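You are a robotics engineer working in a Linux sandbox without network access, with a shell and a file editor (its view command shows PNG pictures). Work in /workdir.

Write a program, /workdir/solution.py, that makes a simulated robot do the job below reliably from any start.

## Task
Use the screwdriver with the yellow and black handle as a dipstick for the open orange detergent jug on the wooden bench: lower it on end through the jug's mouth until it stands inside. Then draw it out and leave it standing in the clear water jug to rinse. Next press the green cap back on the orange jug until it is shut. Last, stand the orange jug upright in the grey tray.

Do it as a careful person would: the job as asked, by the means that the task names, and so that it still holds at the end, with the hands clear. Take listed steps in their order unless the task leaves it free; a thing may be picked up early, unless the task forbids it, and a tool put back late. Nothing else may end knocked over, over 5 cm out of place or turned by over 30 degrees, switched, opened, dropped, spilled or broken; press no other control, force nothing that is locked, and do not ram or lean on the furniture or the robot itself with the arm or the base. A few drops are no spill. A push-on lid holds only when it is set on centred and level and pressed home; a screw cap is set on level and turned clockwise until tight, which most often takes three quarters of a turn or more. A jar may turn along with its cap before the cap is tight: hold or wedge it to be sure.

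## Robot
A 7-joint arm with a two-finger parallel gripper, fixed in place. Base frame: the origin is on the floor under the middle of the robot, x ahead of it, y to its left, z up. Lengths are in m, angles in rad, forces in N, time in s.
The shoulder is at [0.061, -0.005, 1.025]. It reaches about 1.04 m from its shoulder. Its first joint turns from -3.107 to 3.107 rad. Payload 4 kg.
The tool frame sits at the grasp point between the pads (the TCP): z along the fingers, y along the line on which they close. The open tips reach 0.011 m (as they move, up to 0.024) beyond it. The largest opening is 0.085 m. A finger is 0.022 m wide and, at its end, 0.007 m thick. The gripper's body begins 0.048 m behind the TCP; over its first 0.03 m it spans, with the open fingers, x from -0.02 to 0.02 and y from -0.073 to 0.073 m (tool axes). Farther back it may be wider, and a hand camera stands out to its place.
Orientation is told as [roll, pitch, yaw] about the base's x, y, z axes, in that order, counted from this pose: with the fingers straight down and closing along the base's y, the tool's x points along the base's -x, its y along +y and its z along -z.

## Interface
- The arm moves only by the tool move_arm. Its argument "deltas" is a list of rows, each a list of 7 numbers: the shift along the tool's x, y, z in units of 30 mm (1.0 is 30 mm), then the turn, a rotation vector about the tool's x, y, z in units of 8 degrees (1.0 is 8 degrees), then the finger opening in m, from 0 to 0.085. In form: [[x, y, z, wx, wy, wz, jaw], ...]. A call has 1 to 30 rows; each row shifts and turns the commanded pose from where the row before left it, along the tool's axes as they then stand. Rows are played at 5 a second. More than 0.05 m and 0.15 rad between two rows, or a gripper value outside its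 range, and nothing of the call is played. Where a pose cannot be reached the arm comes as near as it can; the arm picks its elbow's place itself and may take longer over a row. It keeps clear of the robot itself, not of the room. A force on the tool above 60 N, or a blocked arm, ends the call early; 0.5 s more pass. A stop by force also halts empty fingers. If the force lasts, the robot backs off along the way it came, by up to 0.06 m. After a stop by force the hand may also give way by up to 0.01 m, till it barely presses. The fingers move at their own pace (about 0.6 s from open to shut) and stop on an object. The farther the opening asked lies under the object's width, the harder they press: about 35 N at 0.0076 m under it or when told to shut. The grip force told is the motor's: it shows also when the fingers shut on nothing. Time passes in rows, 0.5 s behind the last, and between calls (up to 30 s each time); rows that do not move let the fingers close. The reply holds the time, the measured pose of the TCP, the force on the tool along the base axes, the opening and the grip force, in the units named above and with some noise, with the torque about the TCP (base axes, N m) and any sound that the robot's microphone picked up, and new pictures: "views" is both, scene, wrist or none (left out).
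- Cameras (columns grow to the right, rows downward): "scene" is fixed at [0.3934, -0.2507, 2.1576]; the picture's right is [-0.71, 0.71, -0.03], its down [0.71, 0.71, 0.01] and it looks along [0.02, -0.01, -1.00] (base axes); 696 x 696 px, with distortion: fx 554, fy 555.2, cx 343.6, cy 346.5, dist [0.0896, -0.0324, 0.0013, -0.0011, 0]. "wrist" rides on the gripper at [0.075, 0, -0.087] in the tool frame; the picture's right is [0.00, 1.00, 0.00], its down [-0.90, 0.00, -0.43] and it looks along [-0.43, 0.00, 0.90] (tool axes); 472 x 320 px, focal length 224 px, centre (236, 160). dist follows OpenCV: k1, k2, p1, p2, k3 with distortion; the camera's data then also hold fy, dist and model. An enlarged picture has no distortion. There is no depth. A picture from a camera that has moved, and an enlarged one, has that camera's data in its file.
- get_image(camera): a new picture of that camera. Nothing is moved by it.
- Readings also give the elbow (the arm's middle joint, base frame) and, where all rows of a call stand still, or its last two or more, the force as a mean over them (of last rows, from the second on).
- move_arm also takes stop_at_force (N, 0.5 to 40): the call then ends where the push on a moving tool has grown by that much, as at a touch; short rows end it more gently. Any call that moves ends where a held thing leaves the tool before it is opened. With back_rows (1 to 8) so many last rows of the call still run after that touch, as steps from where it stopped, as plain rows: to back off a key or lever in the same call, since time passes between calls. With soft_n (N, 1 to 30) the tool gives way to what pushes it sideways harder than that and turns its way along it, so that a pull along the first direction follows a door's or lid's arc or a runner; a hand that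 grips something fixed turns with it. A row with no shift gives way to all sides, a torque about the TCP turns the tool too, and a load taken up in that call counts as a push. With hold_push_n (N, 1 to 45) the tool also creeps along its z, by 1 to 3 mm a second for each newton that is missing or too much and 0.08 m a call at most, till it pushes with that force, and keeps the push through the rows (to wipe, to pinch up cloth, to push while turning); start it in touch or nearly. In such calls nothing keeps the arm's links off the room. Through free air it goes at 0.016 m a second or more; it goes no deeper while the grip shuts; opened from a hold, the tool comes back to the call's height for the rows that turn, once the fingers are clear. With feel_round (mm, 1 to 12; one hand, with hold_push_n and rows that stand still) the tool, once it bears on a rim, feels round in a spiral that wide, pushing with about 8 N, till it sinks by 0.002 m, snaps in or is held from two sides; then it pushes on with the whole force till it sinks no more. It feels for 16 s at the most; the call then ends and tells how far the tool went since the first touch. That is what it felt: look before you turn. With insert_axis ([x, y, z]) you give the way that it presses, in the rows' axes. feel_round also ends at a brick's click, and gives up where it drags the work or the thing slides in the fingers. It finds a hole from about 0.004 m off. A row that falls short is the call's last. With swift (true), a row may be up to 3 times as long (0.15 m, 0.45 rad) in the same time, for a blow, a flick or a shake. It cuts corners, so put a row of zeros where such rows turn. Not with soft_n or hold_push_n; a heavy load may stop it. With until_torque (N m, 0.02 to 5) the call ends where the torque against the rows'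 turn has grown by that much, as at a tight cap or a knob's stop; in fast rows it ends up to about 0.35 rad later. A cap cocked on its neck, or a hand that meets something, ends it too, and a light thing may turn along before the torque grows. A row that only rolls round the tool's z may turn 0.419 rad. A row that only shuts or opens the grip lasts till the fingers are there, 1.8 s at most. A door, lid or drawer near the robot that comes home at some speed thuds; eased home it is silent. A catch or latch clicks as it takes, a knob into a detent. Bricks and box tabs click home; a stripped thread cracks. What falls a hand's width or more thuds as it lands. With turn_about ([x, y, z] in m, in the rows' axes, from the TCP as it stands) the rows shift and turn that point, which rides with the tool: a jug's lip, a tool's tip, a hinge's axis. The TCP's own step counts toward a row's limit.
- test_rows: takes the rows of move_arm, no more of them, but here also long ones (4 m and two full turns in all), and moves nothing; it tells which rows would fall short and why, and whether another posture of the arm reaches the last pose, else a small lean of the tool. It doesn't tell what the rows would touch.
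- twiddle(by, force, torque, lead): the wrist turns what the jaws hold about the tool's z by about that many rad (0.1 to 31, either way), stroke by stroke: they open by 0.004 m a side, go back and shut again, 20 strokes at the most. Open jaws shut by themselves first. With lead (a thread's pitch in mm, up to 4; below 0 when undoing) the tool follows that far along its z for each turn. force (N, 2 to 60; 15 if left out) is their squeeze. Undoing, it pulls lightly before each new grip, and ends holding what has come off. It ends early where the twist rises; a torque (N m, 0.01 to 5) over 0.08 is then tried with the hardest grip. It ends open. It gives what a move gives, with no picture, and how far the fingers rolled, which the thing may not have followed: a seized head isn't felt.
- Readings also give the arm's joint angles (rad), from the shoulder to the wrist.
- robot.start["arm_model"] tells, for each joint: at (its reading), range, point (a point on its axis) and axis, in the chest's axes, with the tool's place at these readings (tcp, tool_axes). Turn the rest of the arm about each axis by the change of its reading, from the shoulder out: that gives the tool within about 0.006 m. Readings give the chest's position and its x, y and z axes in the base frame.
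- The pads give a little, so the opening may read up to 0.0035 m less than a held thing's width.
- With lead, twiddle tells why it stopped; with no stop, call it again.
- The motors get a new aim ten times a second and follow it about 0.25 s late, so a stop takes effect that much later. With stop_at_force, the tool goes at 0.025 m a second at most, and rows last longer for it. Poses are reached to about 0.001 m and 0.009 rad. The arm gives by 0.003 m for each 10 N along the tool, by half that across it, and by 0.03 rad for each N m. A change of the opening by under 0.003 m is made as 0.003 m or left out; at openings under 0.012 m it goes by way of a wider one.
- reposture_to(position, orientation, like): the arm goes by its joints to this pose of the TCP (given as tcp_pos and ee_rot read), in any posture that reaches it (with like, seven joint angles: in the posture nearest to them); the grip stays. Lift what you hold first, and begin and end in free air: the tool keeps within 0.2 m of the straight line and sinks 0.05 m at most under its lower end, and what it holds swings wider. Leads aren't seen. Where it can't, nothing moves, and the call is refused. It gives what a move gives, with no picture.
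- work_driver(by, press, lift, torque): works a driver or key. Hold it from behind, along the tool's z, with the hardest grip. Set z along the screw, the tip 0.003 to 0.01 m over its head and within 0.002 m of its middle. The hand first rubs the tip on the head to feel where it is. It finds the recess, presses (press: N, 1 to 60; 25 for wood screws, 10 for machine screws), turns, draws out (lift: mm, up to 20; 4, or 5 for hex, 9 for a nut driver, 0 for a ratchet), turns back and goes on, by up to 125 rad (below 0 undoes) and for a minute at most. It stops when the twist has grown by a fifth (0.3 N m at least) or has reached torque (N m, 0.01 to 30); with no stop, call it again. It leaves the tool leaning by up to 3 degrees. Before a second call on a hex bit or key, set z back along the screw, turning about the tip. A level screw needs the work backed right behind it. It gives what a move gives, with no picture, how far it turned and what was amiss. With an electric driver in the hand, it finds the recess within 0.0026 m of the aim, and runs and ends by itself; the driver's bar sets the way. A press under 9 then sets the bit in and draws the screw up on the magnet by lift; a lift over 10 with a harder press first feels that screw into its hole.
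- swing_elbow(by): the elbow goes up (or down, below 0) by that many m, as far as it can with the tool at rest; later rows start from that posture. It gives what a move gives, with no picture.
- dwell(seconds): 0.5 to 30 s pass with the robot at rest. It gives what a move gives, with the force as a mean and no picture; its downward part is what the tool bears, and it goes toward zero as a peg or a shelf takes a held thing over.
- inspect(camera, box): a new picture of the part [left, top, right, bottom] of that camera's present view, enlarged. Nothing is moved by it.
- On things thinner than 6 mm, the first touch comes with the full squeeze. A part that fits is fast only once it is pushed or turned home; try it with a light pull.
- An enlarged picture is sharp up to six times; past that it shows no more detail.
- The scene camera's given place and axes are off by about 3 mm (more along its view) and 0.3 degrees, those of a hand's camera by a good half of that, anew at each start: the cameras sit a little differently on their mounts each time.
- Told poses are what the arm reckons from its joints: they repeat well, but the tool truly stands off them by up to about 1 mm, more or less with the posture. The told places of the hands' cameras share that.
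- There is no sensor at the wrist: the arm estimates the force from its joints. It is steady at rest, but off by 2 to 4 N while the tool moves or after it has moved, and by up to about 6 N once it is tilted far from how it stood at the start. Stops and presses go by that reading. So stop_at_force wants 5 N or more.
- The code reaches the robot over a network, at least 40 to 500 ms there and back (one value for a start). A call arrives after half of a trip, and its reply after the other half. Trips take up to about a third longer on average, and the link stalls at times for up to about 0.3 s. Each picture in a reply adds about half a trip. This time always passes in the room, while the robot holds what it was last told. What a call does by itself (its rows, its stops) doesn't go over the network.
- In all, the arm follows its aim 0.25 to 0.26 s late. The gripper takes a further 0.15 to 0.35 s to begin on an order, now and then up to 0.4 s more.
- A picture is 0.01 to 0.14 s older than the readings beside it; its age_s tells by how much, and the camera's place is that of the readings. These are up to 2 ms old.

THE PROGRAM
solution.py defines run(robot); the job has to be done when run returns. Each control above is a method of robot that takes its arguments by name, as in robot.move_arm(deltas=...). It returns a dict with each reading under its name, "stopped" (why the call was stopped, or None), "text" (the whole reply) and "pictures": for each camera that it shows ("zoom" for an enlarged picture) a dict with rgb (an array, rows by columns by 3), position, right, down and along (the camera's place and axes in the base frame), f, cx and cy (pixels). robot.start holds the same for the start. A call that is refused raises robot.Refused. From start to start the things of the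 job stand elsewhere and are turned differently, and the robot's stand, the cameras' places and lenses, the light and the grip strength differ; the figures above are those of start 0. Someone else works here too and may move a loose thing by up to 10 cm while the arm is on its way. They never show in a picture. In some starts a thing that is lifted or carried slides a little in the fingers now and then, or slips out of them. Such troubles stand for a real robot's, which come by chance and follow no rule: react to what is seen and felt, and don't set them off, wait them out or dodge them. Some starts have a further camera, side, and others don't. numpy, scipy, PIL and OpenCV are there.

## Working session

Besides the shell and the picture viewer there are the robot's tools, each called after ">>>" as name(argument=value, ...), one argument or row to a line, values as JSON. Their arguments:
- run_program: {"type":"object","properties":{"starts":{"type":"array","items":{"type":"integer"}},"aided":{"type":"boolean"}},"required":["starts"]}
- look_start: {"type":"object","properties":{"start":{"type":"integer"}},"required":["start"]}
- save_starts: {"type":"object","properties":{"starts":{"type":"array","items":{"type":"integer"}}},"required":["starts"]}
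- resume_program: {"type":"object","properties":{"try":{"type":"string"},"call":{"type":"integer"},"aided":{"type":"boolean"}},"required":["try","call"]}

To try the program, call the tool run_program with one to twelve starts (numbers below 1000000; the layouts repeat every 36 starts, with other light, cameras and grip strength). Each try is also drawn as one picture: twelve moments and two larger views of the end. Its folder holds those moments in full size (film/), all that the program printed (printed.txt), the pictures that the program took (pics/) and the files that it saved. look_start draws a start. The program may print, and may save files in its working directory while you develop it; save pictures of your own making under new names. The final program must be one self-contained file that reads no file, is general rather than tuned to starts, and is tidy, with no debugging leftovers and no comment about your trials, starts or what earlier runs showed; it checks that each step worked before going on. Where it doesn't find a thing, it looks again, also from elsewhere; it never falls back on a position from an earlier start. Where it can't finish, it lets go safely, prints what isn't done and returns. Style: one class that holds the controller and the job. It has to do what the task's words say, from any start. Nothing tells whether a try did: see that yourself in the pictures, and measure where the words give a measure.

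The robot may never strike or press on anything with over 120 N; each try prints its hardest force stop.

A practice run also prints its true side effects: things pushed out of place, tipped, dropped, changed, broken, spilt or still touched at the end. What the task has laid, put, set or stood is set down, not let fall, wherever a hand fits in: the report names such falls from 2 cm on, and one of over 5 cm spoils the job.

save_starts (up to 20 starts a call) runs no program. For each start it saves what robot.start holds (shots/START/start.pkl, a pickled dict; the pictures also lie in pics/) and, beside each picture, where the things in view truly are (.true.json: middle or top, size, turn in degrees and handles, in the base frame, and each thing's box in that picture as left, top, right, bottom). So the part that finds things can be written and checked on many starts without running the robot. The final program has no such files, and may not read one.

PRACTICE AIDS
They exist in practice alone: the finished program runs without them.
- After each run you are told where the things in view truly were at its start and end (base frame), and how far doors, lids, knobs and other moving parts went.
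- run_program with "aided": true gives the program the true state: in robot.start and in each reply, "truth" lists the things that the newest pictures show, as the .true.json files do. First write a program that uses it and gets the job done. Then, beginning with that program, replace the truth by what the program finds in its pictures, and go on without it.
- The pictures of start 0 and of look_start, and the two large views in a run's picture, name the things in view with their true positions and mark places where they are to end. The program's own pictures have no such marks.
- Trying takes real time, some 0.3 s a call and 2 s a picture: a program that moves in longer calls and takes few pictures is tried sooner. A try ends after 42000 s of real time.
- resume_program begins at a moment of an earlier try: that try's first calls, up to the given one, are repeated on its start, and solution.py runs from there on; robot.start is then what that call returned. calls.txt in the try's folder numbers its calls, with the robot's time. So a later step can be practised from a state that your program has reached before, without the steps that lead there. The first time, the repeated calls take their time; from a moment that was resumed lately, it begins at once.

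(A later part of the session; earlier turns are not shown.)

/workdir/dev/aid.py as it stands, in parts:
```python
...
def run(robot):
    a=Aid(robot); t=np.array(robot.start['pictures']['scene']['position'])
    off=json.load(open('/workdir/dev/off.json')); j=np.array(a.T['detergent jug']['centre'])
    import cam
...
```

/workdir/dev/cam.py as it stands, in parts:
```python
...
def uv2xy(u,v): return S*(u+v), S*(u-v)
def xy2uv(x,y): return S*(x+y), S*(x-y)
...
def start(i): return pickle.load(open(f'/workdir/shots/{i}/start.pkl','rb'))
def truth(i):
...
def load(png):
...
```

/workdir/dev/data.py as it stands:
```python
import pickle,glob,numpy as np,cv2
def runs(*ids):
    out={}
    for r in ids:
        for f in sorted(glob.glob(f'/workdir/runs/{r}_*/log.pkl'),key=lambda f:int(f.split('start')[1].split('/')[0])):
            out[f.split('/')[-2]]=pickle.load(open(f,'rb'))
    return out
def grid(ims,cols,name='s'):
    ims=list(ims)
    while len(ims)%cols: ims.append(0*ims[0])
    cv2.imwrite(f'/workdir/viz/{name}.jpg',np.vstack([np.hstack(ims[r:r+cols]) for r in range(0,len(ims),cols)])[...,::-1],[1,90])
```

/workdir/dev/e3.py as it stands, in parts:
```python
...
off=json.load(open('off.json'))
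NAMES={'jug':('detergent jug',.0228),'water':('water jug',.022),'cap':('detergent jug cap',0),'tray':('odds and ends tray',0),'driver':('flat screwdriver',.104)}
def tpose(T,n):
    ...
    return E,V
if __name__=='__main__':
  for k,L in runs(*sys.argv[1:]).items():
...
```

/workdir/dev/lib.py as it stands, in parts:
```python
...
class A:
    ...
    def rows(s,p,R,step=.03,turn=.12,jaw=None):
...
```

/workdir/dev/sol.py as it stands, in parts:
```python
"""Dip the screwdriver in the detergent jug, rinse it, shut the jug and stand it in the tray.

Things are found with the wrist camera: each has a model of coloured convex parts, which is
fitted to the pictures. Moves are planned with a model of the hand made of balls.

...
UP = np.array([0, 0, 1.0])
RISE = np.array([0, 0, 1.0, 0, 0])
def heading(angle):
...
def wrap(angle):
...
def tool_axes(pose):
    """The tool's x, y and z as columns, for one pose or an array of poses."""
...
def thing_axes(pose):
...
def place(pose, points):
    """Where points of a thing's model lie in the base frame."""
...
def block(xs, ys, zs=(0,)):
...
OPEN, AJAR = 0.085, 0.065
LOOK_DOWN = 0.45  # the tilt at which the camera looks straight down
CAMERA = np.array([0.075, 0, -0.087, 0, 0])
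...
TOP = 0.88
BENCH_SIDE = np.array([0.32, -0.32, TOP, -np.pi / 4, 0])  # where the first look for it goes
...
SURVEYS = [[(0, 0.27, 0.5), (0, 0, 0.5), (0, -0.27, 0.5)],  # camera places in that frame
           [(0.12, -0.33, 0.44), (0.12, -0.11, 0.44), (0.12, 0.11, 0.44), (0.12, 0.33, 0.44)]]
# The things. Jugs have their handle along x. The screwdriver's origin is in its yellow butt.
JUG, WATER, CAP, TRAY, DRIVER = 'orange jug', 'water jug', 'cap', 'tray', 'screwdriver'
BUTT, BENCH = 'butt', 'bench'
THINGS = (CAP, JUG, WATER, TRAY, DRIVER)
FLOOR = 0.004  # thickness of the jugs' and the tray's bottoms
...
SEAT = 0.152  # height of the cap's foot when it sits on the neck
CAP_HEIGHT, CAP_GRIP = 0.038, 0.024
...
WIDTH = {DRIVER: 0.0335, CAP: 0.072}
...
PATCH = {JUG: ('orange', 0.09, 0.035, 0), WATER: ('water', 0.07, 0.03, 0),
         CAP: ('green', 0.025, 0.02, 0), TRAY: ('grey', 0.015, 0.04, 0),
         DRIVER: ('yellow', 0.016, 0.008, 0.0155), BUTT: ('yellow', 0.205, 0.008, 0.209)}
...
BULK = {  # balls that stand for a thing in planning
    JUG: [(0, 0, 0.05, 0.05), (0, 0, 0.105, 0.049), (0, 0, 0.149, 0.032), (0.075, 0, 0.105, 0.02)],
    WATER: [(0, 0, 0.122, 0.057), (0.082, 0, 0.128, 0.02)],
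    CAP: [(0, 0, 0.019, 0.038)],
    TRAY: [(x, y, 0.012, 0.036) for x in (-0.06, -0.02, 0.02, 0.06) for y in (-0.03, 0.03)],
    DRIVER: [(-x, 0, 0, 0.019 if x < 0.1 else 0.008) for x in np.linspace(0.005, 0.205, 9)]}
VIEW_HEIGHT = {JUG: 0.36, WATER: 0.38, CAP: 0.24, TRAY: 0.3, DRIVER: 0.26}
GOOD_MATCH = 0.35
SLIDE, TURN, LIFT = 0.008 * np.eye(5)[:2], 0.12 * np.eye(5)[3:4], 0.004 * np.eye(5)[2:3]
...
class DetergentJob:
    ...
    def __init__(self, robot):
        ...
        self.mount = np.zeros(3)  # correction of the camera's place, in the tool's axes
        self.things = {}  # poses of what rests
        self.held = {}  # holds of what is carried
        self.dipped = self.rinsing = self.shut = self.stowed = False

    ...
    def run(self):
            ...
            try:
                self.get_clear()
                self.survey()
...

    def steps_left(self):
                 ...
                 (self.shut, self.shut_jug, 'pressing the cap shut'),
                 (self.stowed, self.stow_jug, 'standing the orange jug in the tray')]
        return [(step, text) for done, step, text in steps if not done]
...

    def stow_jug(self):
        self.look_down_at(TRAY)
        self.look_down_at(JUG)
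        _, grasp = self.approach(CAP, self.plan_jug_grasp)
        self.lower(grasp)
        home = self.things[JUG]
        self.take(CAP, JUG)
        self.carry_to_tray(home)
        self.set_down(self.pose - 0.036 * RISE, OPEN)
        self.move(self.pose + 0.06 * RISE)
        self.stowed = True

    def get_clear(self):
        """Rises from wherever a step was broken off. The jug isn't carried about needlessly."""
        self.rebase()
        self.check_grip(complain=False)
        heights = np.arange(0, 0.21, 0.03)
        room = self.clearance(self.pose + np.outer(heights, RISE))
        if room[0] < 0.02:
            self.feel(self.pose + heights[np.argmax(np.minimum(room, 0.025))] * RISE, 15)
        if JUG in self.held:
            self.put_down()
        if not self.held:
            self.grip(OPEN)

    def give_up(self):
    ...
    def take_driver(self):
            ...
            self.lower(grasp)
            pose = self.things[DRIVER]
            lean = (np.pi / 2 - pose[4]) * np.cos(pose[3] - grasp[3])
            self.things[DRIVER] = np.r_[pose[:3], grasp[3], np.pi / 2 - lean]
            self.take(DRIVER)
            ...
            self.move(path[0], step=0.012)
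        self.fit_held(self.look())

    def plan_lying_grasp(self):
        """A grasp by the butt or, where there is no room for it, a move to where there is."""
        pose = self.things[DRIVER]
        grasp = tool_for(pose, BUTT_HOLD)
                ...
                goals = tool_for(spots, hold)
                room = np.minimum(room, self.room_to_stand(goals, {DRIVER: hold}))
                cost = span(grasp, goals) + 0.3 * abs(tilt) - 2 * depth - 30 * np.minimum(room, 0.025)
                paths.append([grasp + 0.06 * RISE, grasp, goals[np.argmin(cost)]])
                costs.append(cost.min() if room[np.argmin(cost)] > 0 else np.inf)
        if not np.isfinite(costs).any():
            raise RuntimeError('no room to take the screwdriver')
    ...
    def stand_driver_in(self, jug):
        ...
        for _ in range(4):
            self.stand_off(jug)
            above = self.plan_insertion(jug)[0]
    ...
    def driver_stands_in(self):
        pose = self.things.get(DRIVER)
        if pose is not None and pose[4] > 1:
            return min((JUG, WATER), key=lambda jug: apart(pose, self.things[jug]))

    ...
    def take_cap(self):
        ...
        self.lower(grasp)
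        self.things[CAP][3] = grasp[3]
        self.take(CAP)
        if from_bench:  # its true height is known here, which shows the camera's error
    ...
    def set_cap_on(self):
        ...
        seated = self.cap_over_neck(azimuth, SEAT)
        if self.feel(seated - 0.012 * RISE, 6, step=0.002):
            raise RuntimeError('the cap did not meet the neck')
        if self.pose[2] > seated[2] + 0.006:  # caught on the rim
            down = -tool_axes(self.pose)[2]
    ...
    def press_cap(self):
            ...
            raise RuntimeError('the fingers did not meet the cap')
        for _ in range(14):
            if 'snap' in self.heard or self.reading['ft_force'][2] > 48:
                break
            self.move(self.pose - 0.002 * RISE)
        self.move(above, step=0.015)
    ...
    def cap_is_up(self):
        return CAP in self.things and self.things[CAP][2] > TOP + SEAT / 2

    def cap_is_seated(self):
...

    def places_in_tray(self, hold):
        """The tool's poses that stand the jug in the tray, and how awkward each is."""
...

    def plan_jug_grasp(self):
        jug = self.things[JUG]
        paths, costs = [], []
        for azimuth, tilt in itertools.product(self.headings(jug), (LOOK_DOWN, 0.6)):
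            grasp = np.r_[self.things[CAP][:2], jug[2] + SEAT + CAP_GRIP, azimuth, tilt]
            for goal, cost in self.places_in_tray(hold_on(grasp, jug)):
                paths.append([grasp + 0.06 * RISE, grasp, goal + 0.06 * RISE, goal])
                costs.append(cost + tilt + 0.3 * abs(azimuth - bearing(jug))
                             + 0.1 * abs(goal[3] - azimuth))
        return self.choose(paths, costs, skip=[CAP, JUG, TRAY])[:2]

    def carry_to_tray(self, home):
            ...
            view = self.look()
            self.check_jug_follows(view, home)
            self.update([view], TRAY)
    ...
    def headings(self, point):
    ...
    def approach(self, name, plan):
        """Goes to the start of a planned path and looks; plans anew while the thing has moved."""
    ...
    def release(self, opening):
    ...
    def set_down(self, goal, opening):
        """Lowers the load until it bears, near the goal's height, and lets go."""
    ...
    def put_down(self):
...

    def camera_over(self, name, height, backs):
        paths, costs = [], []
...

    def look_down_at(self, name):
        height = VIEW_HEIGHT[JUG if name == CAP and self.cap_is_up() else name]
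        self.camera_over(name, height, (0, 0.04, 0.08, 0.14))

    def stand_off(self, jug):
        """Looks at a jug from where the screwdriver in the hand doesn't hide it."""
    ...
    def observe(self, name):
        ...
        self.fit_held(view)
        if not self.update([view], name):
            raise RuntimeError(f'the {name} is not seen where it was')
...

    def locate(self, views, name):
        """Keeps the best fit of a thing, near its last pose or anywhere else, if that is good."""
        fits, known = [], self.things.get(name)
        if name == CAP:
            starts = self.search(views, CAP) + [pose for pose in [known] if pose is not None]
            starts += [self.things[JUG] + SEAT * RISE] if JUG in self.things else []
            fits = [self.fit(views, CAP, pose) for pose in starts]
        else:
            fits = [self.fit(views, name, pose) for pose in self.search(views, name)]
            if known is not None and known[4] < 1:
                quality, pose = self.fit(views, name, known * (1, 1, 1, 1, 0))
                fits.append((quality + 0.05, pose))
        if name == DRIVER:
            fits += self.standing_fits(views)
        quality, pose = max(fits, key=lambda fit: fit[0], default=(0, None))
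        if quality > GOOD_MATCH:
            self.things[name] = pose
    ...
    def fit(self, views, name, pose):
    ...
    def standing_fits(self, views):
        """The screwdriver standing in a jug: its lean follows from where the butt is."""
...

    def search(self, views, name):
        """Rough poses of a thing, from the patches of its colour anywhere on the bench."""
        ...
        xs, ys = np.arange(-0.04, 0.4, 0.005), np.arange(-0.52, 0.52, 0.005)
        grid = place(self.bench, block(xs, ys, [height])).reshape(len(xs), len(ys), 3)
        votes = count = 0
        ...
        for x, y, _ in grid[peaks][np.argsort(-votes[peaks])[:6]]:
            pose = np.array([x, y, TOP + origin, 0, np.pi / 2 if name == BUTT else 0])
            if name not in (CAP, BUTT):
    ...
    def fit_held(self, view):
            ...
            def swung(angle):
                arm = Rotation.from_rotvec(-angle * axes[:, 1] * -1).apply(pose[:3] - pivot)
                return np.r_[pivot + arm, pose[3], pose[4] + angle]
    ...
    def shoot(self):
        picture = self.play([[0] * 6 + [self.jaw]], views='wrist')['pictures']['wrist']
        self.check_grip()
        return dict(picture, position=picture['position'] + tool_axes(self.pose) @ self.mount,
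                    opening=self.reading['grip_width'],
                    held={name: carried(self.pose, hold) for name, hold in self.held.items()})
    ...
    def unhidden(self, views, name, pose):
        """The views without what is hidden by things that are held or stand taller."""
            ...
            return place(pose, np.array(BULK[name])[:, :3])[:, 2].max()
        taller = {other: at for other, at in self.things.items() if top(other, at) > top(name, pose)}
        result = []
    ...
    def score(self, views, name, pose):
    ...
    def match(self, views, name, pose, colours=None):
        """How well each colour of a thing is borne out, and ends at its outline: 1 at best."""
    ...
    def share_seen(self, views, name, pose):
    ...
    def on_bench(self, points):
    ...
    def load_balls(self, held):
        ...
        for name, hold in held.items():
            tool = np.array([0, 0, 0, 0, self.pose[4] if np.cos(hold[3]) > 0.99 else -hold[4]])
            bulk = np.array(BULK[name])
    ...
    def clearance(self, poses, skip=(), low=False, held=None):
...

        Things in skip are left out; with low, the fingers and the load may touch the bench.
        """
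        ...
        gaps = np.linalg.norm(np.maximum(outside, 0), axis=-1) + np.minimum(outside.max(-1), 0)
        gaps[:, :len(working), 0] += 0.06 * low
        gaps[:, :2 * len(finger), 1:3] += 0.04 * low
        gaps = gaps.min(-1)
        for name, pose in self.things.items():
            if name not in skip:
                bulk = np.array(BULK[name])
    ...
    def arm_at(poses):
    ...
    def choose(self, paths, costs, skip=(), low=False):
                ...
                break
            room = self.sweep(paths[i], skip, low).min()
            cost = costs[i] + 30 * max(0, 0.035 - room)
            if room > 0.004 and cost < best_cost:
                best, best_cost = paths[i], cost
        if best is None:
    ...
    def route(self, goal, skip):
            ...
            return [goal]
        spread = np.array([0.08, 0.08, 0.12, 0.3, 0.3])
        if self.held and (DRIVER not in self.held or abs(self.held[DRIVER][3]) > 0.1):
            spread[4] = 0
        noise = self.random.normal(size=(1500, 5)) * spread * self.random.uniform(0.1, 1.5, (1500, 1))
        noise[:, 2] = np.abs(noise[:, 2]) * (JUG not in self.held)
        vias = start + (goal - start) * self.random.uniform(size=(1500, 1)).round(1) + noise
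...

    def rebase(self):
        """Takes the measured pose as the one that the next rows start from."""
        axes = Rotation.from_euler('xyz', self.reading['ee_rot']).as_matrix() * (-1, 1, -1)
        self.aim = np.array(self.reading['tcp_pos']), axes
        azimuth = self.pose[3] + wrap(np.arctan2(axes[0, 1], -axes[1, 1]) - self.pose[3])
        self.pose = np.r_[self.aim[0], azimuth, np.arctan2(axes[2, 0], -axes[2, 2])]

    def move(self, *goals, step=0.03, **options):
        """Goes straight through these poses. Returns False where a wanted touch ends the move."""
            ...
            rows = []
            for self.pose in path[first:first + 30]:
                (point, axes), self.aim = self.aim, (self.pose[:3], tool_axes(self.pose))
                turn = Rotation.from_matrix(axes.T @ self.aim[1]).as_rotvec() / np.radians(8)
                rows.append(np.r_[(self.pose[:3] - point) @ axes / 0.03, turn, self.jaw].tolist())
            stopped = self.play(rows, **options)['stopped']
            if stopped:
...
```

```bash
            if stopped:
                return False
        return True

    def feel(self, goal, force, step=0.005):
        return self.move(goal, step=step, stop_at_force=force)

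    def lower(self, goal, force=8):
        if not self.feel(goal, force):
            raise RuntimeError('the hand met something on its way')

    def settle(self, goal):
        """Goes to a pose and makes up for what the arm falls short of it."""
        self.move(goal, step=0.012)
        self.play([[0] * 6 + [self.jaw]])
        self.rebase()
        self.move(goal)

    def travel(self, goal, skip=()):
        step = 0.012 if JUG in self.held else 0.02 if self.held else 0.03
        self.move(*self.route(goal, skip), step=step)
        sag = self.arm_at(goal[None])[1][0, 2] - self.reading['elbow'][2]
        if sag > 0.008:
            self.reading = self.robot.swing_elbow(by=float(sag + 0.01))
        if np.linalg.norm(self.reading['tcp_pos'] - goal[:3]) > 0.003:
            self.settle(goal)

    def grip(self, opening):
        self.jaw = opening
        return self.play([[0] * 6 + [opening]])['grip_width']


def run(robot):
    DetergentJob(robot).run()
'''
extra='''def bearing(point):
    return np.arctan2(point[..., 1] - SHOULDER[1], point[..., 0] - SHOULDER[0])


def apart(a, b):
    return np.linalg.norm(a[..., :2] - b[..., :2], axis=-1)


def span(a, b):
    """The length of the way between two poses, with their turns counted in."""
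    return np.linalg.norm((b - a)[..., :3], axis=-1) + 0.2 * np.linalg.norm((b - a)[..., 3:], axis=-1)


def hold_on(tool, pose):
    return np.r_[(pose - tool)[:3] @ tool_axes(tool), wrap((pose - tool)[3:])]


def carried(tool, hold):
    return tool + np.r_[tool_axes(tool) @ hold[:3], hold[3:]]


def tool_for(pose, hold):
    """The tool's pose that brings what it holds so to this pose, with the wrist least wound."""
    tool = pose - hold * (0, 0, 0, 1, 1)
    tool[..., :3] -= tool_axes(tool) @ hold[:3]
    tool[..., 3] = bearing(tool) + wrap(tool[..., 3] - bearing(tool))
    return tool


def drawn_back(tool):
    return tool - np.r_[0.08 * tool_axes(tool)[:, 2], 0, 0]


'''
head=head.replace('def lathe(',extra+'def lathe(',1)
open('sol.py','w').write(head+body)
EOF
wc -l sol.py; python -c "import sol"; grep -h -o "stopped[^|]*" ../runs/00[789]*/log.txt | cut -c1-200 | sed 's/row [0-9]*/row N/' | sort | uniq -c | sort -rn | head -8
```

```text
1065 sol.py
     46 stopped in row N: the force on the tool changed by as much as was asked; the commanded pose now lies on the row's line, as far along as the tool got 
      2 stopped in row N: the force on the tool changed by as much as was asked; the commanded pose now lies on the row's line, as far along as the tool got
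      1 stopped in row N: it sank and bears again, or is held from two sides; the commanded pose is now the measured one'] [-3.9  0.9  2.1]
      1 stopped in row N: it sank and bears again, or is held from two sides; the commanded pose is now the measured one'] [-2.7 -1.3  0.7]
      1 stopped in row N: it sank and bears again, or is held from two sides; the commanded pose is now the measured one'] [-1.5 -0.5 -1.2]
      1 stopped in row N: it sank and bears again, or is held from two sides; the commanded pose is now the measured one'] [ 2.1 -3.8  1.5]
      1 stopped in row N: it sank and bears again, or is held from two sides; the commanded pose is now the measured one'] [ 1.2 -2.2 -4.9]
      1 stopped in row N: it sank and bears again, or is held from two sides; the commanded pose is now the measured one'] [ -3.4   3.8 -14.2]
```

```bash
cd /workdir/dev; cat > ed.py <<'EOF'
import re
F='/workdir/dev/sol.py'
def sub(a,b,n=1):
    s=open(F).read(); assert s.count(a)==n or (n==0 and a in s),(s.count(a),a); open(F,'w').write(s.replace(a,b))
def meth(name,text):
    """replace a method (text may hold several, or be empty)"""
    s=open(F).read(); m=re.search(r'(    @staticmethod\n)?    def %s\(.*?(?=\n    @staticmethod\n|\n    def |\n    # ----|\n\ndef run)'%name,s,re.S); assert m,name
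    text=text.strip('\n')
    open(F,'w').write(s[:m.start()]+(text+'\n' if text else '')+s[m.end()+(0 if text else 1):])
EOF
python - <<'EOF'
from ed import *
sub("THINGS = (CAP, JUG, WATER, TRAY, DRIVER)","THINGS = (JUG, WATER, CAP, TRAY, DRIVER)")
sub("WATER: [(0, 0, 0.122, 0.057), (0.082, 0, 0.128, 0.02)],","WATER: [(0, 0, 0.105, 0.05), (0.082, 0, 0.128, 0.02)]\n    + [(*(0.042 * heading(a))[:2], 0.137, 0.02) for a in np.arange(12) * np.pi / 6],")
sub("(0, 0, 0.149, 0.032)","(0, 0, 0.142, 0.034)")
sub("VIEW_HEIGHT = {JUG: 0.36, WATER: 0.38, CAP: 0.24, TRAY: 0.3, DRIVER: 0.26}\n","")
sub("""        self.things = {}  # poses of what rests
        self.held = {}  # holds of what is carried
""","""        self.things = {}  # poses at which things last rested
        self.held = {}  # holds of what is carried
        self.level = False  # whether the load has to stay level and low
""")
meth('stow_jug','''
    def stow_jug(self):
        self.look_down_at(TRAY)
        self.look_aslant_at(JUG)
        _, grasp = self.approach(CAP, self.plan_jug_grasp)
        if not self.cap_is_seated():
            raise RuntimeError('the jug is not seen under its cap')
        self.things[JUG][:2] = self.things[CAP][:2]
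        self.lower(grasp)
        self.take(CAP, JUG, level=True)
        self.move(self.pose + 0.04 * RISE, step=0.006)
        self.set_down(self.carry_to_tray(), OPEN)
        self.move(self.pose + 0.06 * RISE)
        self.stowed = True
''')
meth('get_clear','''
    def get_clear(self):
        """Rises from wherever a step ended, and puts down what can't be carried about."""
        self.rebase()
        heights = np.arange(0, 0.25, 0.03)
        room = self.clearance(self.pose + np.outer(heights, RISE))
        if room[0] < 0.02:
            self.feel(self.pose + heights[np.argmax(np.minimum(room, 0.025))] * RISE, 15)
        if self.level:
            self.put_down()
        if not self.held:
            self.grip(OPEN)
''')
sub("        self.lower(grasp)\n        self.take(DRIVER)\n        self.move(grasp + 0.03","        self.lower(grasp)\n        self.take(DRIVER, level=True)\n        self.move(grasp + 0.03")
sub("self.stand_off(jug)","self.look_aslant_at(jug)")
sub("        self.things[CAP][3] = grasp[3]\n","")
sub("""        pose = self.things.get(DRIVER)
        if pose is not None and pose[4] > 1:
""","""        pose = self.things[DRIVER]
        if DRIVER not in self.held and pose[4] > 1:
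""")
sub("""            self.rebase()
        self.release(OPEN)
""","""            self.fit_held(self.look())
            if carried(self.pose, self.held[CAP])[2] > self.things[JUG][2] + SEAT + 0.007:
                raise RuntimeError('the cap is caught on the rim')
        self.release(OPEN)
""")
sub("""        for _ in range(14):
""","""        for _ in range(18):
""")
sub("self.move(self.pose - 0.002 * RISE)","self.move(self.pose - 0.0025 * RISE)")
sub("return CAP in self.things and self.things[CAP][2]","return CAP not in self.held and self.things[CAP][2]")
meth('places_in_tray','''
    def place_in_tray(self, start, hold):
        """The tool's best pose for standing the jug in the tray, and how awkward that is."""
        tray = self.things[TRAY]
        end, askew = block((0, np.pi), np.radians([0, 20, -20, 35, -35]))[:, :2].T
        middles = tray[:3] + FLOOR * UP - 0.015 * heading(tray[3] + end)
        goals = tool_for(np.c_[middles, tray[3] + end + askew, 0 * end], hold)
        room = self.room_to_stand(goals, {JUG: hold}, [CAP, TRAY])
        backward = ((start - tray)[:3] * heading(goals[:, 3])).sum(1) / apart(start, tray)
        costs = (0.3 * np.abs(askew) + 0.3 * np.abs(goals[:, 3] - bearing(goals)) + span(start, goals)
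                 + 0.5 * np.maximum(backward, 0) + crowding(room))
        return goals[np.argmin(costs)], costs.min()
''')
meth('plan_jug_grasp','''
    def plan_jug_grasp(self):
        jug = self.things[JUG]
        paths, costs = [], []
        for azimuth, tilt in itertools.product(self.headings(jug), (LOOK_DOWN, 0.6)):
            grasp = np.r_[self.things[CAP][:2], jug[2] + SEAT + CAP_GRIP, azimuth, tilt]
            paths.append([grasp + 0.06 * RISE, grasp])
            costs.append(self.place_in_tray(grasp, hold_on(grasp, jug))[1]
                         + tilt + 0.3 * abs(azimuth - bearing(jug)))
        return self.choose(paths, costs, skip=[CAP, JUG])
''')
meth('carry_to_tray','''
    def carry_to_tray(self):
        """Carries the jug just over the tray's rim, with a last look at the tray from aside."""
        for _ in range(4):
            tray = self.things[TRAY]
            goal, cost = self.place_in_tray(self.pose, self.held[JUG])
            if np.isinf(cost):
                raise RuntimeError('no room for the hand at the tray')
            above = goal + 0.036 * RISE
            aside = above + (self.pose - above) * min(1, 0.16 / apart(self.pose, above))
            if self.clearance(aside[None], [TRAY]) > 0.02:
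                self.travel(aside, [TRAY])
            view = self.look()
            self.check_jug_follows(view)
            self.update(view, TRAY)
            if apart(tray, self.things[TRAY]) < 0.012:
                self.travel(above, [TRAY])
                return goal
        raise RuntimeError('the tray does not stay in one place')
''')
meth('check_jug_follows','''
    def check_jug_follows(self, view):
        left, lifted = self.things[JUG], view['held'][JUG]
        views = self.unhidden([view], JUG, left)
        if (self.match(views, JUG, left) > GOOD_MATCH
                and self.score(views, JUG, left) > self.score(views, JUG, lifted)):
            del self.held[JUG]
            raise RuntimeError('the cap came off the jug')
''')
meth('take','''
    def take(self, *names, level=False):
        opening = self.jaw
        if abs(self.grip(0) - WIDTH[names[0]]) > 0.006:
            self.grip(opening)
            raise RuntimeError(f'the fingers missed the {names[0]}')
        self.things[CAP][3] = self.pose[3]  # a round thing may as well face like the hand
        self.held = {name: hold_on(self.pose, self.things[name]) for name in names}
        self.level = level

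    def resting(self):
        return {name: pose for name, pose in self.things.items() if name not in self.held}
''')
meth('check_grip','''
    def check_grip(self):
        if self.held and self.reading['grip_width'] < 0.004:
            lost, self.held = ' and the '.join(self.held), {}
            raise RuntimeError(f'the {lost} slipped from the fingers')
''')
sub("""step=0.002):
            raise RuntimeError('the load found nothing""","""step=0.002):
            self.held.pop(JUG, None)  # if it was thought to hang on its cap, it doesn't
            raise RuntimeError('the load found nothing""")
meth('room_to_stand','''
    def room_to_stand(self, poses, held, skip=()):
        return np.minimum(*(self.clearance(poses + height * RISE, [*held, *skip], True, held)
                            for height in (0, 0.06)))
''')
meth('camera_over','''
    def look_at(self, name, height, backs):
        """Observes a thing with the camera at this height, and the first of these distances back."""
        middle = place(self.things[name], np.mean(BULK[name], 0)[:3])
        paths, costs = [], []
        for azimuth, tilt, back in itertools.product(self.headings(middle), (0.45, 0.6, 0.3, 0.8), backs):
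            point = np.r_[middle[:2], TOP + height] - back * heading(azimuth)
            pose = tool_for(np.r_[point, azimuth, tilt], CAMERA)
            paths.append([pose])
            costs.append(abs(tilt - LOOK_DOWN) + 0.3 * abs(azimuth - bearing(middle))
                         + 5 * abs(back - backs[0]) + 5 * self.overhang(pose))
        self.travel(self.choose(paths, costs)[0])
        self.observe(name)
''')
meth('look_down_at','''
    def look_down_at(self, name):
        self.look_at(name, self.things[name][2] - TOP + 0.26, (0, 0.04, 0.08, 0.14))
''')
meth('stand_off','''
    def look_aslant_at(self, jug):
        """Looks at a jug from where neither its cap nor a thing in the hand hides it."""
        self.look_at(jug, 0.37, (0.11, 0.14, 0.09, 0.17))
''')
sub("self.update([view], name)","self.update(view, name)")
meth('update','''
    def update(self, view, name):
        """Locates this thing anew, and any other whose place is in view but doesn't match."""
        for other, pose in self.resting().items():
            views = self.unhidden([view], other, pose)
            if (other != name and self.share_seen(views, other, pose) > 0.4
                    and self.match(views, other, pose) < GOOD_MATCH):
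                self.locate([view], other)
        return self.locate([view], name)
''')
meth('locate','''
    def locate(self, views, name):
        """Keeps the best fit of a thing, near its last pose or anywhere else, if that is good."""
        starts = self.search(views, name) + (self.search(views, CAP, SEAT) if name == CAP else [])
        fits = [self.fit(views, name, pose) for pose in starts]
        if name == DRIVER:
            fits += self.standing_fits(views)
        if name in self.things and name != CAP:
            x, y, _, azimuth, _ = self.things[name]
            quality, pose = self.fit(views, name, np.array([x, y, TOP + PATCH[name][3], azimuth, 0]))
            fits.append((quality + 0.05, pose))
        quality, pose = max(fits, key=lambda fit: fit[0], default=(0, None))
        if quality > GOOD_MATCH:
            self.things[name] = pose
        return quality > GOOD_MATCH
''')
sub("def search(self, views, name):","def search(self, views, name, raised=0):")
sub("block(xs, ys, [height])","block(xs, ys, [height + raised])")
sub("TOP + origin, 0,","TOP + origin + raised, 0,")
sub("Rotation.from_rotvec(-angle * axes[:, 1] * -1)","Rotation.from_rotvec(angle * axes[:, 1])")
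sub("""['pictures']['wrist']
        self.check_grip()
""","""['pictures']['wrist']
        self.rebase()
        self.check_grip()
""")
sub("taller = {other: at for other, at in self.things.items() if top","taller = {other: at for other, at in self.resting().items() if top")
sub("self.pose[4] if np.cos(hold[3]) > 0.99 else -hold[4]])","-hold[4]])")
sub("for name, pose in self.things.items():\n            if name not in skip","for name, pose in self.resting().items():\n            if name not in skip")
sub("""            room = self.sweep(paths[i], skip, low).min()
            cost = costs[i] + 30 * max(0, 0.035 - room)
            if room > 0.004 and cost < best_cost:
""","""            cost = costs[i] + crowding(self.sweep(paths[i], skip, low).min())
            if cost < best_cost:
""")
sub("def hold_on(",'''def crowding(room):
    """The cost of having little room round the arm."""
    return np.where(room > 0.004, 30 * np.maximum(0.035 - room, 0), np.inf)


def hold_on(''')
sub("""        spread = np.array([0.08, 0.08, 0.12, 0.3, 0.3])
        if self.held and (DRIVER not in self.held or abs(self.held[DRIVER][3]) > 0.1):
            spread[4] = 0
""","""        level = self.held and self.level
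        spread = np.array([0.08, 0.08, 0.12 * (JUG not in self.held), 0.3, 0 if level else 0.3])
""")
sub("noise[:, 2] = np.abs(noise[:, 2]) * (JUG not in self.held)","noise[:, 2] = np.abs(noise[:, 2])")
sub("""            for self.pose in path[first:first + 30]:
                (point, axes), self.aim = self.aim, (self.pose[:3], tool_axes(self.pose))
                turn = Rotation.from_matrix(axes.T @ self.aim[1]).as_rotvec() / np.radians(8)
                rows.append(np.r_[(self.pose[:3] - point) @ axes / 0.03, turn, self.jaw].tolist())
""","""            for pose in path[first:first + 30]:
                shift = (pose - self.pose)[:3] @ self.axes / 0.03
                turn = Rotation.from_matrix(self.axes.T @ tool_axes(pose)).as_rotvec()
                rows.append(np.r_[shift, turn / np.radians(8), self.jaw].tolist())
                self.pose, self.axes = pose, tool_axes(pose)
""")
meth('rebase','''
    def rebase(self):
        """Takes the measured pose as the one that the next rows start from."""
        self.axes = Rotation.from_euler('xyz', self.reading['ee_rot']).as_matrix() * (-1, 1, -1)
        turn = wrap(np.arctan2(self.axes[0, 1], -self.axes[1, 1]) - self.pose[3])
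        tilt = np.arctan2(self.axes[2, 0], -self.axes[2, 2])
        self.pose = np.r_[self.reading['tcp_pos'], self.pose[3] + turn, tilt]
''')
sub("""                cost = span(grasp, goals) + 0.3 * abs(tilt) - 2 * depth - 30 * np.minimum(room, 0.025)
                paths.append([grasp + 0.06 * RISE, grasp, goals[np.argmin(cost)]])
                costs.append(cost.min() if room[np.argmin(cost)] > 0 else np.inf)
""","""                cost = span(grasp, goals) + 0.3 * abs(tilt) - 2 * depth + crowding(room + 0.004)
                paths.append([grasp + 0.06 * RISE, grasp, goals[np.argmin(cost)]])
                costs.append(cost.min())
""")
EOF
cat > fake.py <<'EOF'
"""planning test with a kinematic stub and true poses"""
import sys,json,time,numpy as np,cam,sol
from sol import *
np.set_printoptions(precision=3,suppress=True,linewidth=200)
off=json.load(open('/workdir/dev/off.json'))
NAMES={JUG:('detergent jug',.0228),WATER:('water jug',.022),CAP:('detergent jug cap',0),TRAY:('odds and ends tray',0),DRIVER:('flat screwdriver',.104)}
def tpose(T,n):
    k,o=NAMES[n]; t=T[k]; a=np.radians(t['yaw']); p=np.array(t['centre'])-o*heading(a)
    return np.array([p[0],p[1],TOP+PATCH[n][3],a+(np.pi if n==DRIVER else 0),0])
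class R:
    Refused=KeyError
class Fake(DetergentJob):
    def __init__(s,i,seed=None):
        r=R(); r.start=cam.start(i); r.start.pop('pictures'); s.first=True; super().__init__(r); s.reading=dict(r.start)
        s.T={n:tpose(cam.truth(i),n) for n in NAMES}; u,v=off[str(i)]; s.B=np.r_[cam.uv2xy(u,.457+v),TOP,-np.pi/4,0]; s.notes=[]; s.len=0; s.minroom=1; s.carry=0; s.over=0
        if seed is not None:
            g=np.random.default_rng(seed*100+i); s.bench=s.B
            for _ in range(200):
                n=THINGS[g.integers(5)]; p=s.T[n]+np.r_[heading(g.uniform(0,7))*g.uniform(.04,.1),g.normal()*.3,0]
                b=np.array(BULK[n]); P=place(p,b[:,:3]); L=s.on_bench(P)
                if (L[:,0]-b[:,3]*.8).min()<0 or (L[:,0]+b[:,3]).max()>.29 or (abs(L[:,1])+b[:,3]).max()>.52: continue
                if all((apart(P[:,None],place(s.T[m],np.array(BULK[m])[:,:3]))-b[:,3:]-np.array(BULK[m])[:,3]).min()>.015 for m in THINGS if m!=n): s.T[n]=p; s.notes.append('mv '+n); break
            s.bench=BENCH_SIDE
    def rebase(s):
        if s.first: s.first=False; super().rebase()
    def move(s,*goals,**k):
        for g in goals:
            d=span(s.pose,g); s.len+=d; s.carry+=d*bool(s.held); s.over=max(s.over,s.overhang(g)); s.pose=g.copy()
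        s.reading.update(tcp_pos=s.pose[:3],elbow=s.arm_at(s.pose[None])[1][0]); return True
    def feel(s,goal,force,step=.005):
        if step<.004: s.move(goal+.013*RISE); return False
        return s.move(goal)
    def play(s,rows,**k): s.heard+='snap'; return s.reading
    def grip(s,o):
        s.jaw=o; w=o or (0 if sys._getframe(1).f_code.co_name!='take' else WIDTH[sys._getframe(1).f_locals['names'][0]]); s.reading['grip_width']=w; s.heard='snap'; return w
    def survey(s):
        for p in place(s.bench,SURVEYS[0]): s.travel(tool_for(np.r_[p,s.bench[3],.52],CAMERA))
        if not s.things: s.things=s.T; s.bench=s.B
    def look(s): pass
    def observe(s,n):
        if n==DRIVER and s.things[n][4]<1: s.things[n][4]=0
    def update(s,*a): pass
    def fit_held(s,*a): pass
    def check_jug_follows(s,*a): pass
    def is_below(s,*a): return True
    def shift_driver(s,g,b): s.notes.append('shift %.2f t%.1f'%(span(g,b),g[4])); super().shift_driver(g,b)
    def choose(s,paths,costs,skip=(),low=False):
        p=super().choose(paths,costs,skip,low); r=s.sweep(p,skip,low).min()
        if r<.02: s.notes.append('%s %.0f'%(sys._getframe(1).f_code.co_name,r*1000))
        return p
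    def press_cap(s): s.reading['ft_force']=[0,0,50]; super().press_cap()
if __name__=='__main__':
  sol.ATTEMPTS=2
  seed=None if sys.argv[1]=='-' else int(sys.argv[1])
  for i in map(int,sys.argv[2:] or range(36)):
    t=time.time(); f=Fake(i,seed); f.run(); print(i,'len %.1f carry %.2f over %.2f'%(f.len,f.carry,f.over),f.notes,'%.0fs'%(time.time()-t))
EOF
python fake.py -
```

```text
0 len 10.1 carry 3.71 over 0.01 ['shift 0.10 t0.0'] 2sTraceback (most recent call last):
  File "/workdir/dev/fake.py", line 56, in <module>
    t=time.time(); f=Fake(i,seed); f.run(); print(i,'len %.1f carry %.2f over %.2f'%(f.len,f.carry,f.over),f.notes,'%.0fs'%(time.time()-t))
                     ~~~~^^^^^^^^
  File "/workdir/dev/fake.py", line 15, in __init__
    s.T={n:tpose(cam.truth(i),n) for n in NAMES}; u,v=off[str(i)]; s.B=np.r_[cam.uv2xy(u,.457+v),TOP,-np.pi/4,0]; s.notes=[]; s.len=0; s.minroom=1; s.carry=0; s.over=0
           ~~~~~^^^^^^^^^^^^^^^^
  File "/workdir/dev/fake.py", line 8, in tpose
    k,o=NAMES[n]; t=T[k]; a=np.radians(t['yaw']); p=np.array(t['centre'])-o*heading(a)
                    ~^^^
KeyError: 'detergent jug cap'
```

```bash
cd /workdir/dev; python - <<'EOF'
import cam,pickle,glob
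from fake import NAMES
for i in range(36):
    T=cam.truth(i); m=[n for n in NAMES if NAMES[n][0] not in T]
    if m: print(i,m)
EOF
```

```text
1 ['cap']
2 ['cap']
3 ['cap']
5 ['cap']
7 ['cap']
9 ['cap']
10 ['cap']
11 ['cap']
12 ['cap']
13 ['cap']
15 ['cap']
16 ['cap']
20 ['cap']
21 ['cap']
22 ['cap']
26 ['cap']
29 ['cap']
30 ['cap']
31 ['cap']
```

```bash
cd /workdir/dev; python - <<'EOF'
import cam,pickle,json,numpy as np
from data import runs
from fake import NAMES,off
out={}
logs={int(k.split('start')[1]):L[3]['T'] for k,L in runs('008','009').items()}
for i in range(36):
    T=cam.truth(i)
    if i in logs: T={**logs[i],**T}
    out[i]={k:T[k] for k,_ in NAMES.values() if k in T}
    uv=lambda k:np.round(np.array(cam.xy2uv(*T[k]['centre'][:2]))-off[str(i)]-[0,.457],2)
    if 'detergent jug cap' in T: print(i,uv('detergent jug cap'),uv('detergent jug'),uv('odds and ends tray'))
    else:
        j=uv('detergent jug'); u,v=np.array([j[0]+.13,.07])+off[str(i)]+[0,.457]; out[i]['detergent jug cap']=dict(centre=[*cam.uv2xy(u,v),.9],yaw=0)
json.dump(out,open('layouts.json','w'))
EOF
sed -i "s/tpose(cam.truth(i),n)/tpose(LAY[str(i)],n)/; s/^NAMES=/LAY=json.load(open('\/workdir\/dev\/layouts.json'))\nNAMES=/" fake.py; python fake.py -
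```

```text
0 [0.26 0.09] [0.13 0.2 ] [0.46 0.19]
1 [0.1 0.1] [-0.06  0.21] [0.31 0.11]
2 [0.25 0.1 ] [0.12 0.15] [0.4  0.22]
3 [0.2  0.11] [-0.14  0.22] [0.34 0.14]
4 [0.13 0.1 ] [-0.05  0.07] [0.29 0.21]
5 [0.13 0.1 ] [-0.02  0.12] [0.43 0.16]
6 [0.14 0.1 ] [0.02 0.05] [0.3  0.14]
7 [0.1 0.1] [-0.04  0.15] [0.25 0.26]
8 [0.17 0.05] [0.06 0.12] [0.41 0.25]
9 [0.26 0.11] [0.09 0.08] [0.42 0.27]
10 [0.08 0.1 ] [-0.06  0.14] [0.3  0.26]
11 [0.12 0.1 ] [-0.09  0.2 ] [0.24 0.25]
12 [0.22 0.1 ] [0.08 0.07] [0.37 0.07]
13 [0.16 0.06] [0.04 0.15] [0.34 0.2 ]
14 [0.26 0.1 ] [0.14 0.11] [0.39 0.1 ]
17 [0.22 0.11] [0.11 0.18] [0.42 0.18]
18 [0.11 0.1 ] [-0.09  0.22] [0.41 0.09]
19 [0.17 0.06] [-0.17  0.18] [0.38 0.23]
23 [0.25 0.1 ] [0.12 0.24] [0.44 0.11]
24 [0.13 0.1 ] [0.02 0.21] [0.32 0.19]
25 [0.2  0.09] [0.05 0.07] [0.4  0.09]
27 [0.1  0.11] [0.06 0.24] [0.42 0.19]
28 [0.1 0.1] [0.06 0.22] [0.43 0.1 ]
32 [0.07 0.1 ] [-0.12  0.22] [0.32 0.23]
33 [0.17 0.07] [-0.03  0.13] [0.29 0.2 ]
34 [0.18 0.06] [-0.03  0.16] [0.36 0.18]
35 [0.24 0.1 ] [-0.09  0.2 ] [0.41 0.08]
Still running in the background as job /tmp/bash_jobs.1000/70b3b8a2867b (pid 3232).
```

```bash
J=/tmp/bash_jobs.1000/70b3b8a2867b; tail -40 $J/stdout; cat $J/stderr | tail; cat $J/rc; ps aux | grep fake | head
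```

```text
0 [0.26 0.09] [0.13 0.2 ] [0.46 0.19]
1 [0.1 0.1] [-0.06  0.21] [0.31 0.11]
2 [0.25 0.1 ] [0.12 0.15] [0.4  0.22]
3 [0.2  0.11] [-0.14  0.22] [0.34 0.14]
4 [0.13 0.1 ] [-0.05  0.07] [0.29 0.21]
5 [0.13 0.1 ] [-0.02  0.12] [0.43 0.16]
6 [0.14 0.1 ] [0.02 0.05] [0.3  0.14]
7 [0.1 0.1] [-0.04  0.15] [0.25 0.26]
8 [0.17 0.05] [0.06 0.12] [0.41 0.25]
9 [0.26 0.11] [0.09 0.08] [0.42 0.27]
10 [0.08 0.1 ] [-0.06  0.14] [0.3  0.26]
11 [0.12 0.1 ] [-0.09  0.2 ] [0.24 0.25]
12 [0.22 0.1 ] [0.08 0.07] [0.37 0.07]
13 [0.16 0.06] [0.04 0.15] [0.34 0.2 ]
14 [0.26 0.1 ] [0.14 0.11] [0.39 0.1 ]
17 [0.22 0.11] [0.11 0.18] [0.42 0.18]
18 [0.11 0.1 ] [-0.09  0.22] [0.41 0.09]
19 [0.17 0.06] [-0.17  0.18] [0.38 0.23]
23 [0.25 0.1 ] [0.12 0.24] [0.44 0.11]
24 [0.13 0.1 ] [0.02 0.21] [0.32 0.19]
25 [0.2  0.09] [0.05 0.07] [0.4  0.09]
27 [0.1  0.11] [0.06 0.24] [0.42 0.19]
28 [0.1 0.1] [0.06 0.22] [0.43 0.1 ]
32 [0.07 0.1 ] [-0.12  0.22] [0.32 0.23]
33 [0.17 0.07] [-0.03  0.13] [0.29 0.2 ]
34 [0.18 0.06] [-0.03  0.16] [0.36 0.18]
35 [0.24 0.1 ] [-0.09  0.2 ] [0.41 0.08]
agent     3264  0.0  0.0   4320  2644 ?        S    05:26   0:00 grep fakecat: /tmp/bash_jobs.1000/70b3b8a2867b/rc: No such file or directory
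```

```bash
kill -- -$(cat /tmp/bash_jobs.1000/70b3b8a2867b/pid); cd /workdir/dev
for i in 1 2 3 4 5 6 7 8 9 10 11 12; do timeout 12 python -u fake.py - $i 2>&1 | cut -c1-200 | tail -3 || true; echo "-- $i"; done
```

```text
1 len 9.9 carry 3.80 over 0.00 [] 1s
-- 1
2 len 9.9 carry 3.66 over 0.00 [] 2s
-- 2
3 len 10.6 carry 4.07 over 0.01 [] 2s
-- 3
4 len 11.9 carry 4.65 over 0.00 ['shift 0.19 t-0.2'] 4s
-- 4
5 len 11.5 carry 4.33 over 0.00 ['shift 0.19 t0.0'] 4s
-- 5
Trouble: no clear way for the arm
6 len 11.8 carry 5.43 over 0.09 ['shift 0.32 t0.0'] 11s
-- 6
Trouble: no pose of the arm has room
Not done: standing the orange jug in the tray
7 len 11.0 carry 3.53 over 0.00 ['shift 0.16 t0.0'] 2s
-- 7
Trouble: no pose of the arm has room
Not done: standing the orange jug in the tray
8 len 10.6 carry 3.09 over 0.00 ['shift 0.07 t0.0'] 2s
-- 8
Trouble: no pose of the arm has room
Not done: standing the orange jug in the tray
9 len 11.0 carry 3.94 over 0.00 [] 4s
-- 9
Trouble: no pose of the arm has room
Not done: standing the orange jug in the tray
10 len 11.4 carry 3.65 over 0.00 ['shift 0.17 t0.0'] 3s
-- 10
Trouble: no pose of the arm has room
Not done: standing the orange jug in the tray
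11 len 11.9 carry 3.51 over 0.01 ['shift 0.13 t0.5'] 2s
-- 11
12 len 10.8 carry 4.27 over 0.01 ['shift 0.26 t0.0'] 5s
-- 12
```

```bash
cd /workdir/dev; python - <<'EOF'
from ed import *
sub("""        gaps[:, :len(working), 0] += 0.06 * low
        gaps[:, :2 * len(finger), 1:3] += 0.04 * low
""","""        gaps[:, :len(working), :3] += 0.1 * low
""")
sub("the fingers and the load may touch the bench.","the fingers and the load may be at the bench.")
EOF
for i in $(seq 6 35); do timeout 15 python -u fake.py - $i 2>&1 | cut -c1-200 | tail -3 | grep . || echo "-- $i hang"; done
```

```text
Trouble: no clear way for the arm
6 len 11.8 carry 5.43 over 0.09 ['shift 0.32 t0.0'] 9s
7 len 10.6 carry 3.99 over 0.00 ['shift 0.16 t0.0'] 2s
8 len 10.2 carry 3.63 over 0.00 ['shift 0.07 t0.0'] 2s
9 len 10.6 carry 4.48 over 0.00 [] 3s
10 len 11.3 carry 4.35 over 0.00 ['shift 0.17 t0.0'] 2s
11 len 11.5 carry 4.02 over 0.01 ['shift 0.13 t0.5'] 2s
12 len 10.8 carry 4.27 over 0.01 ['shift 0.26 t0.0'] 4s
13 len 10.7 carry 4.13 over 0.01 ['shift 0.21 t0.0'] 2s
14 len 10.0 carry 4.07 over 0.00 ['shift 0.22 t0.2', 'plan_cap_grasp 15'] 3s
15 len 9.8 carry 3.79 over 0.02 [] 2s
16 len 11.5 carry 4.29 over 0.01 ['shift 0.16 t0.7'] 3s
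17 len 9.6 carry 3.78 over 0.03 [] 2s
18 len 10.0 carry 3.80 over 0.00 [] 2s
19 len 11.2 carry 4.08 over 0.01 ['shift 0.25 t0.0'] 2s
Trouble: no clear way for the arm
20 len 12.0 carry 4.34 over 0.01 ['shift 0.25 t0.5'] 8s
21 len 10.4 carry 3.88 over 0.01 ['shift 0.04 t0.0'] 2s
22 len 9.6 carry 3.70 over 0.03 [] 1s
23 len 10.6 carry 3.91 over 0.01 ['shift 0.14 t0.0'] 2s
24 len 10.4 carry 3.92 over 0.01 ['shift 0.22 t-0.2'] 2s
-- 25 hang
26 len 10.2 carry 3.67 over 0.00 ['shift 0.13 t0.0'] 3s
27 len 10.9 carry 3.89 over 0.00 ['shift 0.25 t-0.2'] 2s
28 len 9.6 carry 3.81 over 0.00 [] 2s
Not done: pressing the cap shut
Not done: standing the orange jug in the tray
29 len 3.2 carry 0.00 over 0.00 [] 0s
30 len 11.2 carry 4.43 over 0.00 ['shift 0.20 t0.0'] 3s
31 len 11.3 carry 3.94 over 0.02 ['shift 0.06 t0.0'] 3s
32 len 9.2 carry 3.54 over 0.00 [] 2s
33 len 10.5 carry 4.11 over 0.01 ['shift 0.23 t0.0'] 3s
Trouble: no clear way for the arm
34 len 12.4 carry 5.74 over 0.09 ['shift 0.33 t0.0'] 9s
35 len 10.2 carry 3.80 over 0.01 [] 1s
```

```bash
cd /workdir/dev; cat > t1.py <<'EOF'
from fake import *
import traceback
class F(Fake):
    n=0
    def shift_driver(s,g,b):
        s.n+=1; print('shift',g,b,s.on_bench(s.things[DRIVER][:3]),np.degrees(s.things[DRIVER][3]-s.bench[3]))
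        if s.n>2: raise SystemExit
        super().shift_driver(g,b)
        gr=tool_for(s.things[DRIVER],BUTT_HOLD); print('  after',s.things[DRIVER],s.sweep([gr+.07*RISE,gr],skip=[DRIVER]))
    def route(s,goal,skip):
        try: return super().route(goal,skip)
        except RuntimeError:
            print('route',s.pose,goal,s.held,s.clearance(np.linspace(s.pose,goal,12),skip)); raise
sol.ATTEMPTS=1
for i in map(int,sys.argv[1:]):
    f=F(i); print(i,{n:(f.B is not None and ((p[:3]-f.B[:3])@thing_axes(f.B))[:2].round(2),round(np.degrees(wrap(p[3]-f.B[3])))) for n,p in f.T.items()})
    try: f.run()
    except SystemExit: pass
EOF
timeout 200 python t1.py 6 20 34 25 29 | grep -v "Not done"
```

```text
6 {'orange jug': (array([ 0.05, -0.01]), 84), 'water jug': (array([ 0.09, -0.34]), 66), 'cap': (array([0.1 , 0.14]), -180), 'tray': (array([0.14, 0.3 ]), 41), 'screwdriver': (array([ 0.2 , -0.14]), 6)}
shift [ 0.326 -0.601  0.906 -3.822  0.   ] [ 0.356 -0.605  0.906 -2.356  0.   ] [ 0.2   -0.138  0.015] 366.0
  after [ 0.387 -0.573  0.893 -5.498  0.   ] [0.047 0.043 0.039 0.037 0.036 0.036 0.036]
route [ 0.373 -0.587  0.975  0.785 -0.436] [ 0.447 -0.309  1.139 -2.257  0.45 ] {'screwdriver': array([0.023, 0.   , 0.002, 0.   , 0.436])} [ 0.032 -0.015  0.028  0.013 -0.023 -0.035 -0.004  0.015  0.037  0.063  0.079  0.068]
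Trouble: no clear way for the arm
20 {'orange jug': (array([ 0.14, -0.15]), -2), 'water jug': (array([ 0.07, -0.44]), 96), 'cap': (array([ 0.07, -0.02]), 45), 'tray': (array([0.09, 0.4 ]), -12), 'screwdriver': (array([ 0.05, -0.07]), 90)}
shift [ 0.284 -0.356  0.905 -2.356  0.45 ] [ 0.53  -0.337  0.905 -2.356  0.45 ] [ 0.05  -0.068  0.015] 90.0
route [ 0.284 -0.356  0.935 -2.356  0.45 ] [ 0.53  -0.337  0.935 -2.356  0.45 ] {'screwdriver': array([-0.027,  0.   , -0.002, -3.142, -0.45 ])} [ 0.006 -0.012 -0.023 -0.022 -0.023 -0.035 -0.052 -0.048 -0.03  -0.009  0.013  0.01 ]
Trouble: no clear way for the arm
34 {'orange jug': (array([ 0.18, -0.04]), 154), 'water jug': (array([ 0.14, -0.31]), -7), 'cap': (array([0.06, 0.18]), -180), 'tray': (array([0.18, 0.36]), 96), 'screwdriver': (array([ 0.04, -0.19]), -89)}
shift [ 0.266 -0.42   0.906 -2.339  0.   ] [ 0.312 -0.463  0.906 -3.665  0.   ] [ 0.041 -0.195  0.015] 271.0
  after [ 0.274 -0.441  0.893 -3.665  0.   ] [0.043 0.043 0.043 0.043 0.043 0.043 0.043]
route [ 0.291 -0.45   0.975 -3.665 -0.436] [ 0.449 -0.283  1.139 -1.621  0.45 ] {'screwdriver': array([ 0.023, -0.   ,  0.002,  0.   ,  0.436])} [ 0.03  -0.014 -0.056 -0.016 -0.016 -0.002  0.017  0.036  0.033  0.041  0.052  0.062]
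Trouble: no clear way for the arm
25 {'orange jug': (array([0.07, 0.02]), 80), 'water jug': (array([ 0.05, -0.36]), -11), 'cap': (array([0.09, 0.2 ]), -180), 'tray': (array([0.09, 0.4 ]), -35), 'screwdriver': (array([0.2, 0.1]), 81)}
shift [ 0.549 -0.441  0.906 -2.513  0.   ] [ 0.544 -0.467  0.906 -2.356  0.   ] [0.199 0.102 0.015] 81.0
  after [ 0.565 -0.446  0.893 -5.498  0.   ] [-0.052  0.031  0.035  0.036  0.036  0.036  0.035]
shift [ 0.547 -0.464  0.903 -2.356  0.45 ] [ 0.547 -0.464  0.905 -2.356  0.45 ] [0.21  0.08  0.013] -270.00000000000006
  after [ 0.565 -0.446  0.893 -5.498  0.   ] [-0.052  0.031  0.035  0.036  0.036  0.036  0.035]
shift [ 0.547 -0.464  0.903 -2.356  0.45 ] [ 0.547 -0.464  0.905 -2.356  0.45 ] [0.21  0.08  0.013] -270.0
29 {'orange jug': (array([ 0.22, -0.01]), -96), 'water jug': (array([ 0.16, -0.34]), -85), 'cap': (array([0.07, 0.1 ]), 45), 'tray': (array([0.09, 0.38]), 177), 'screwdriver': (array([0.11, 0.14]), 60)}
Trouble: no room to take the screwdriver
```

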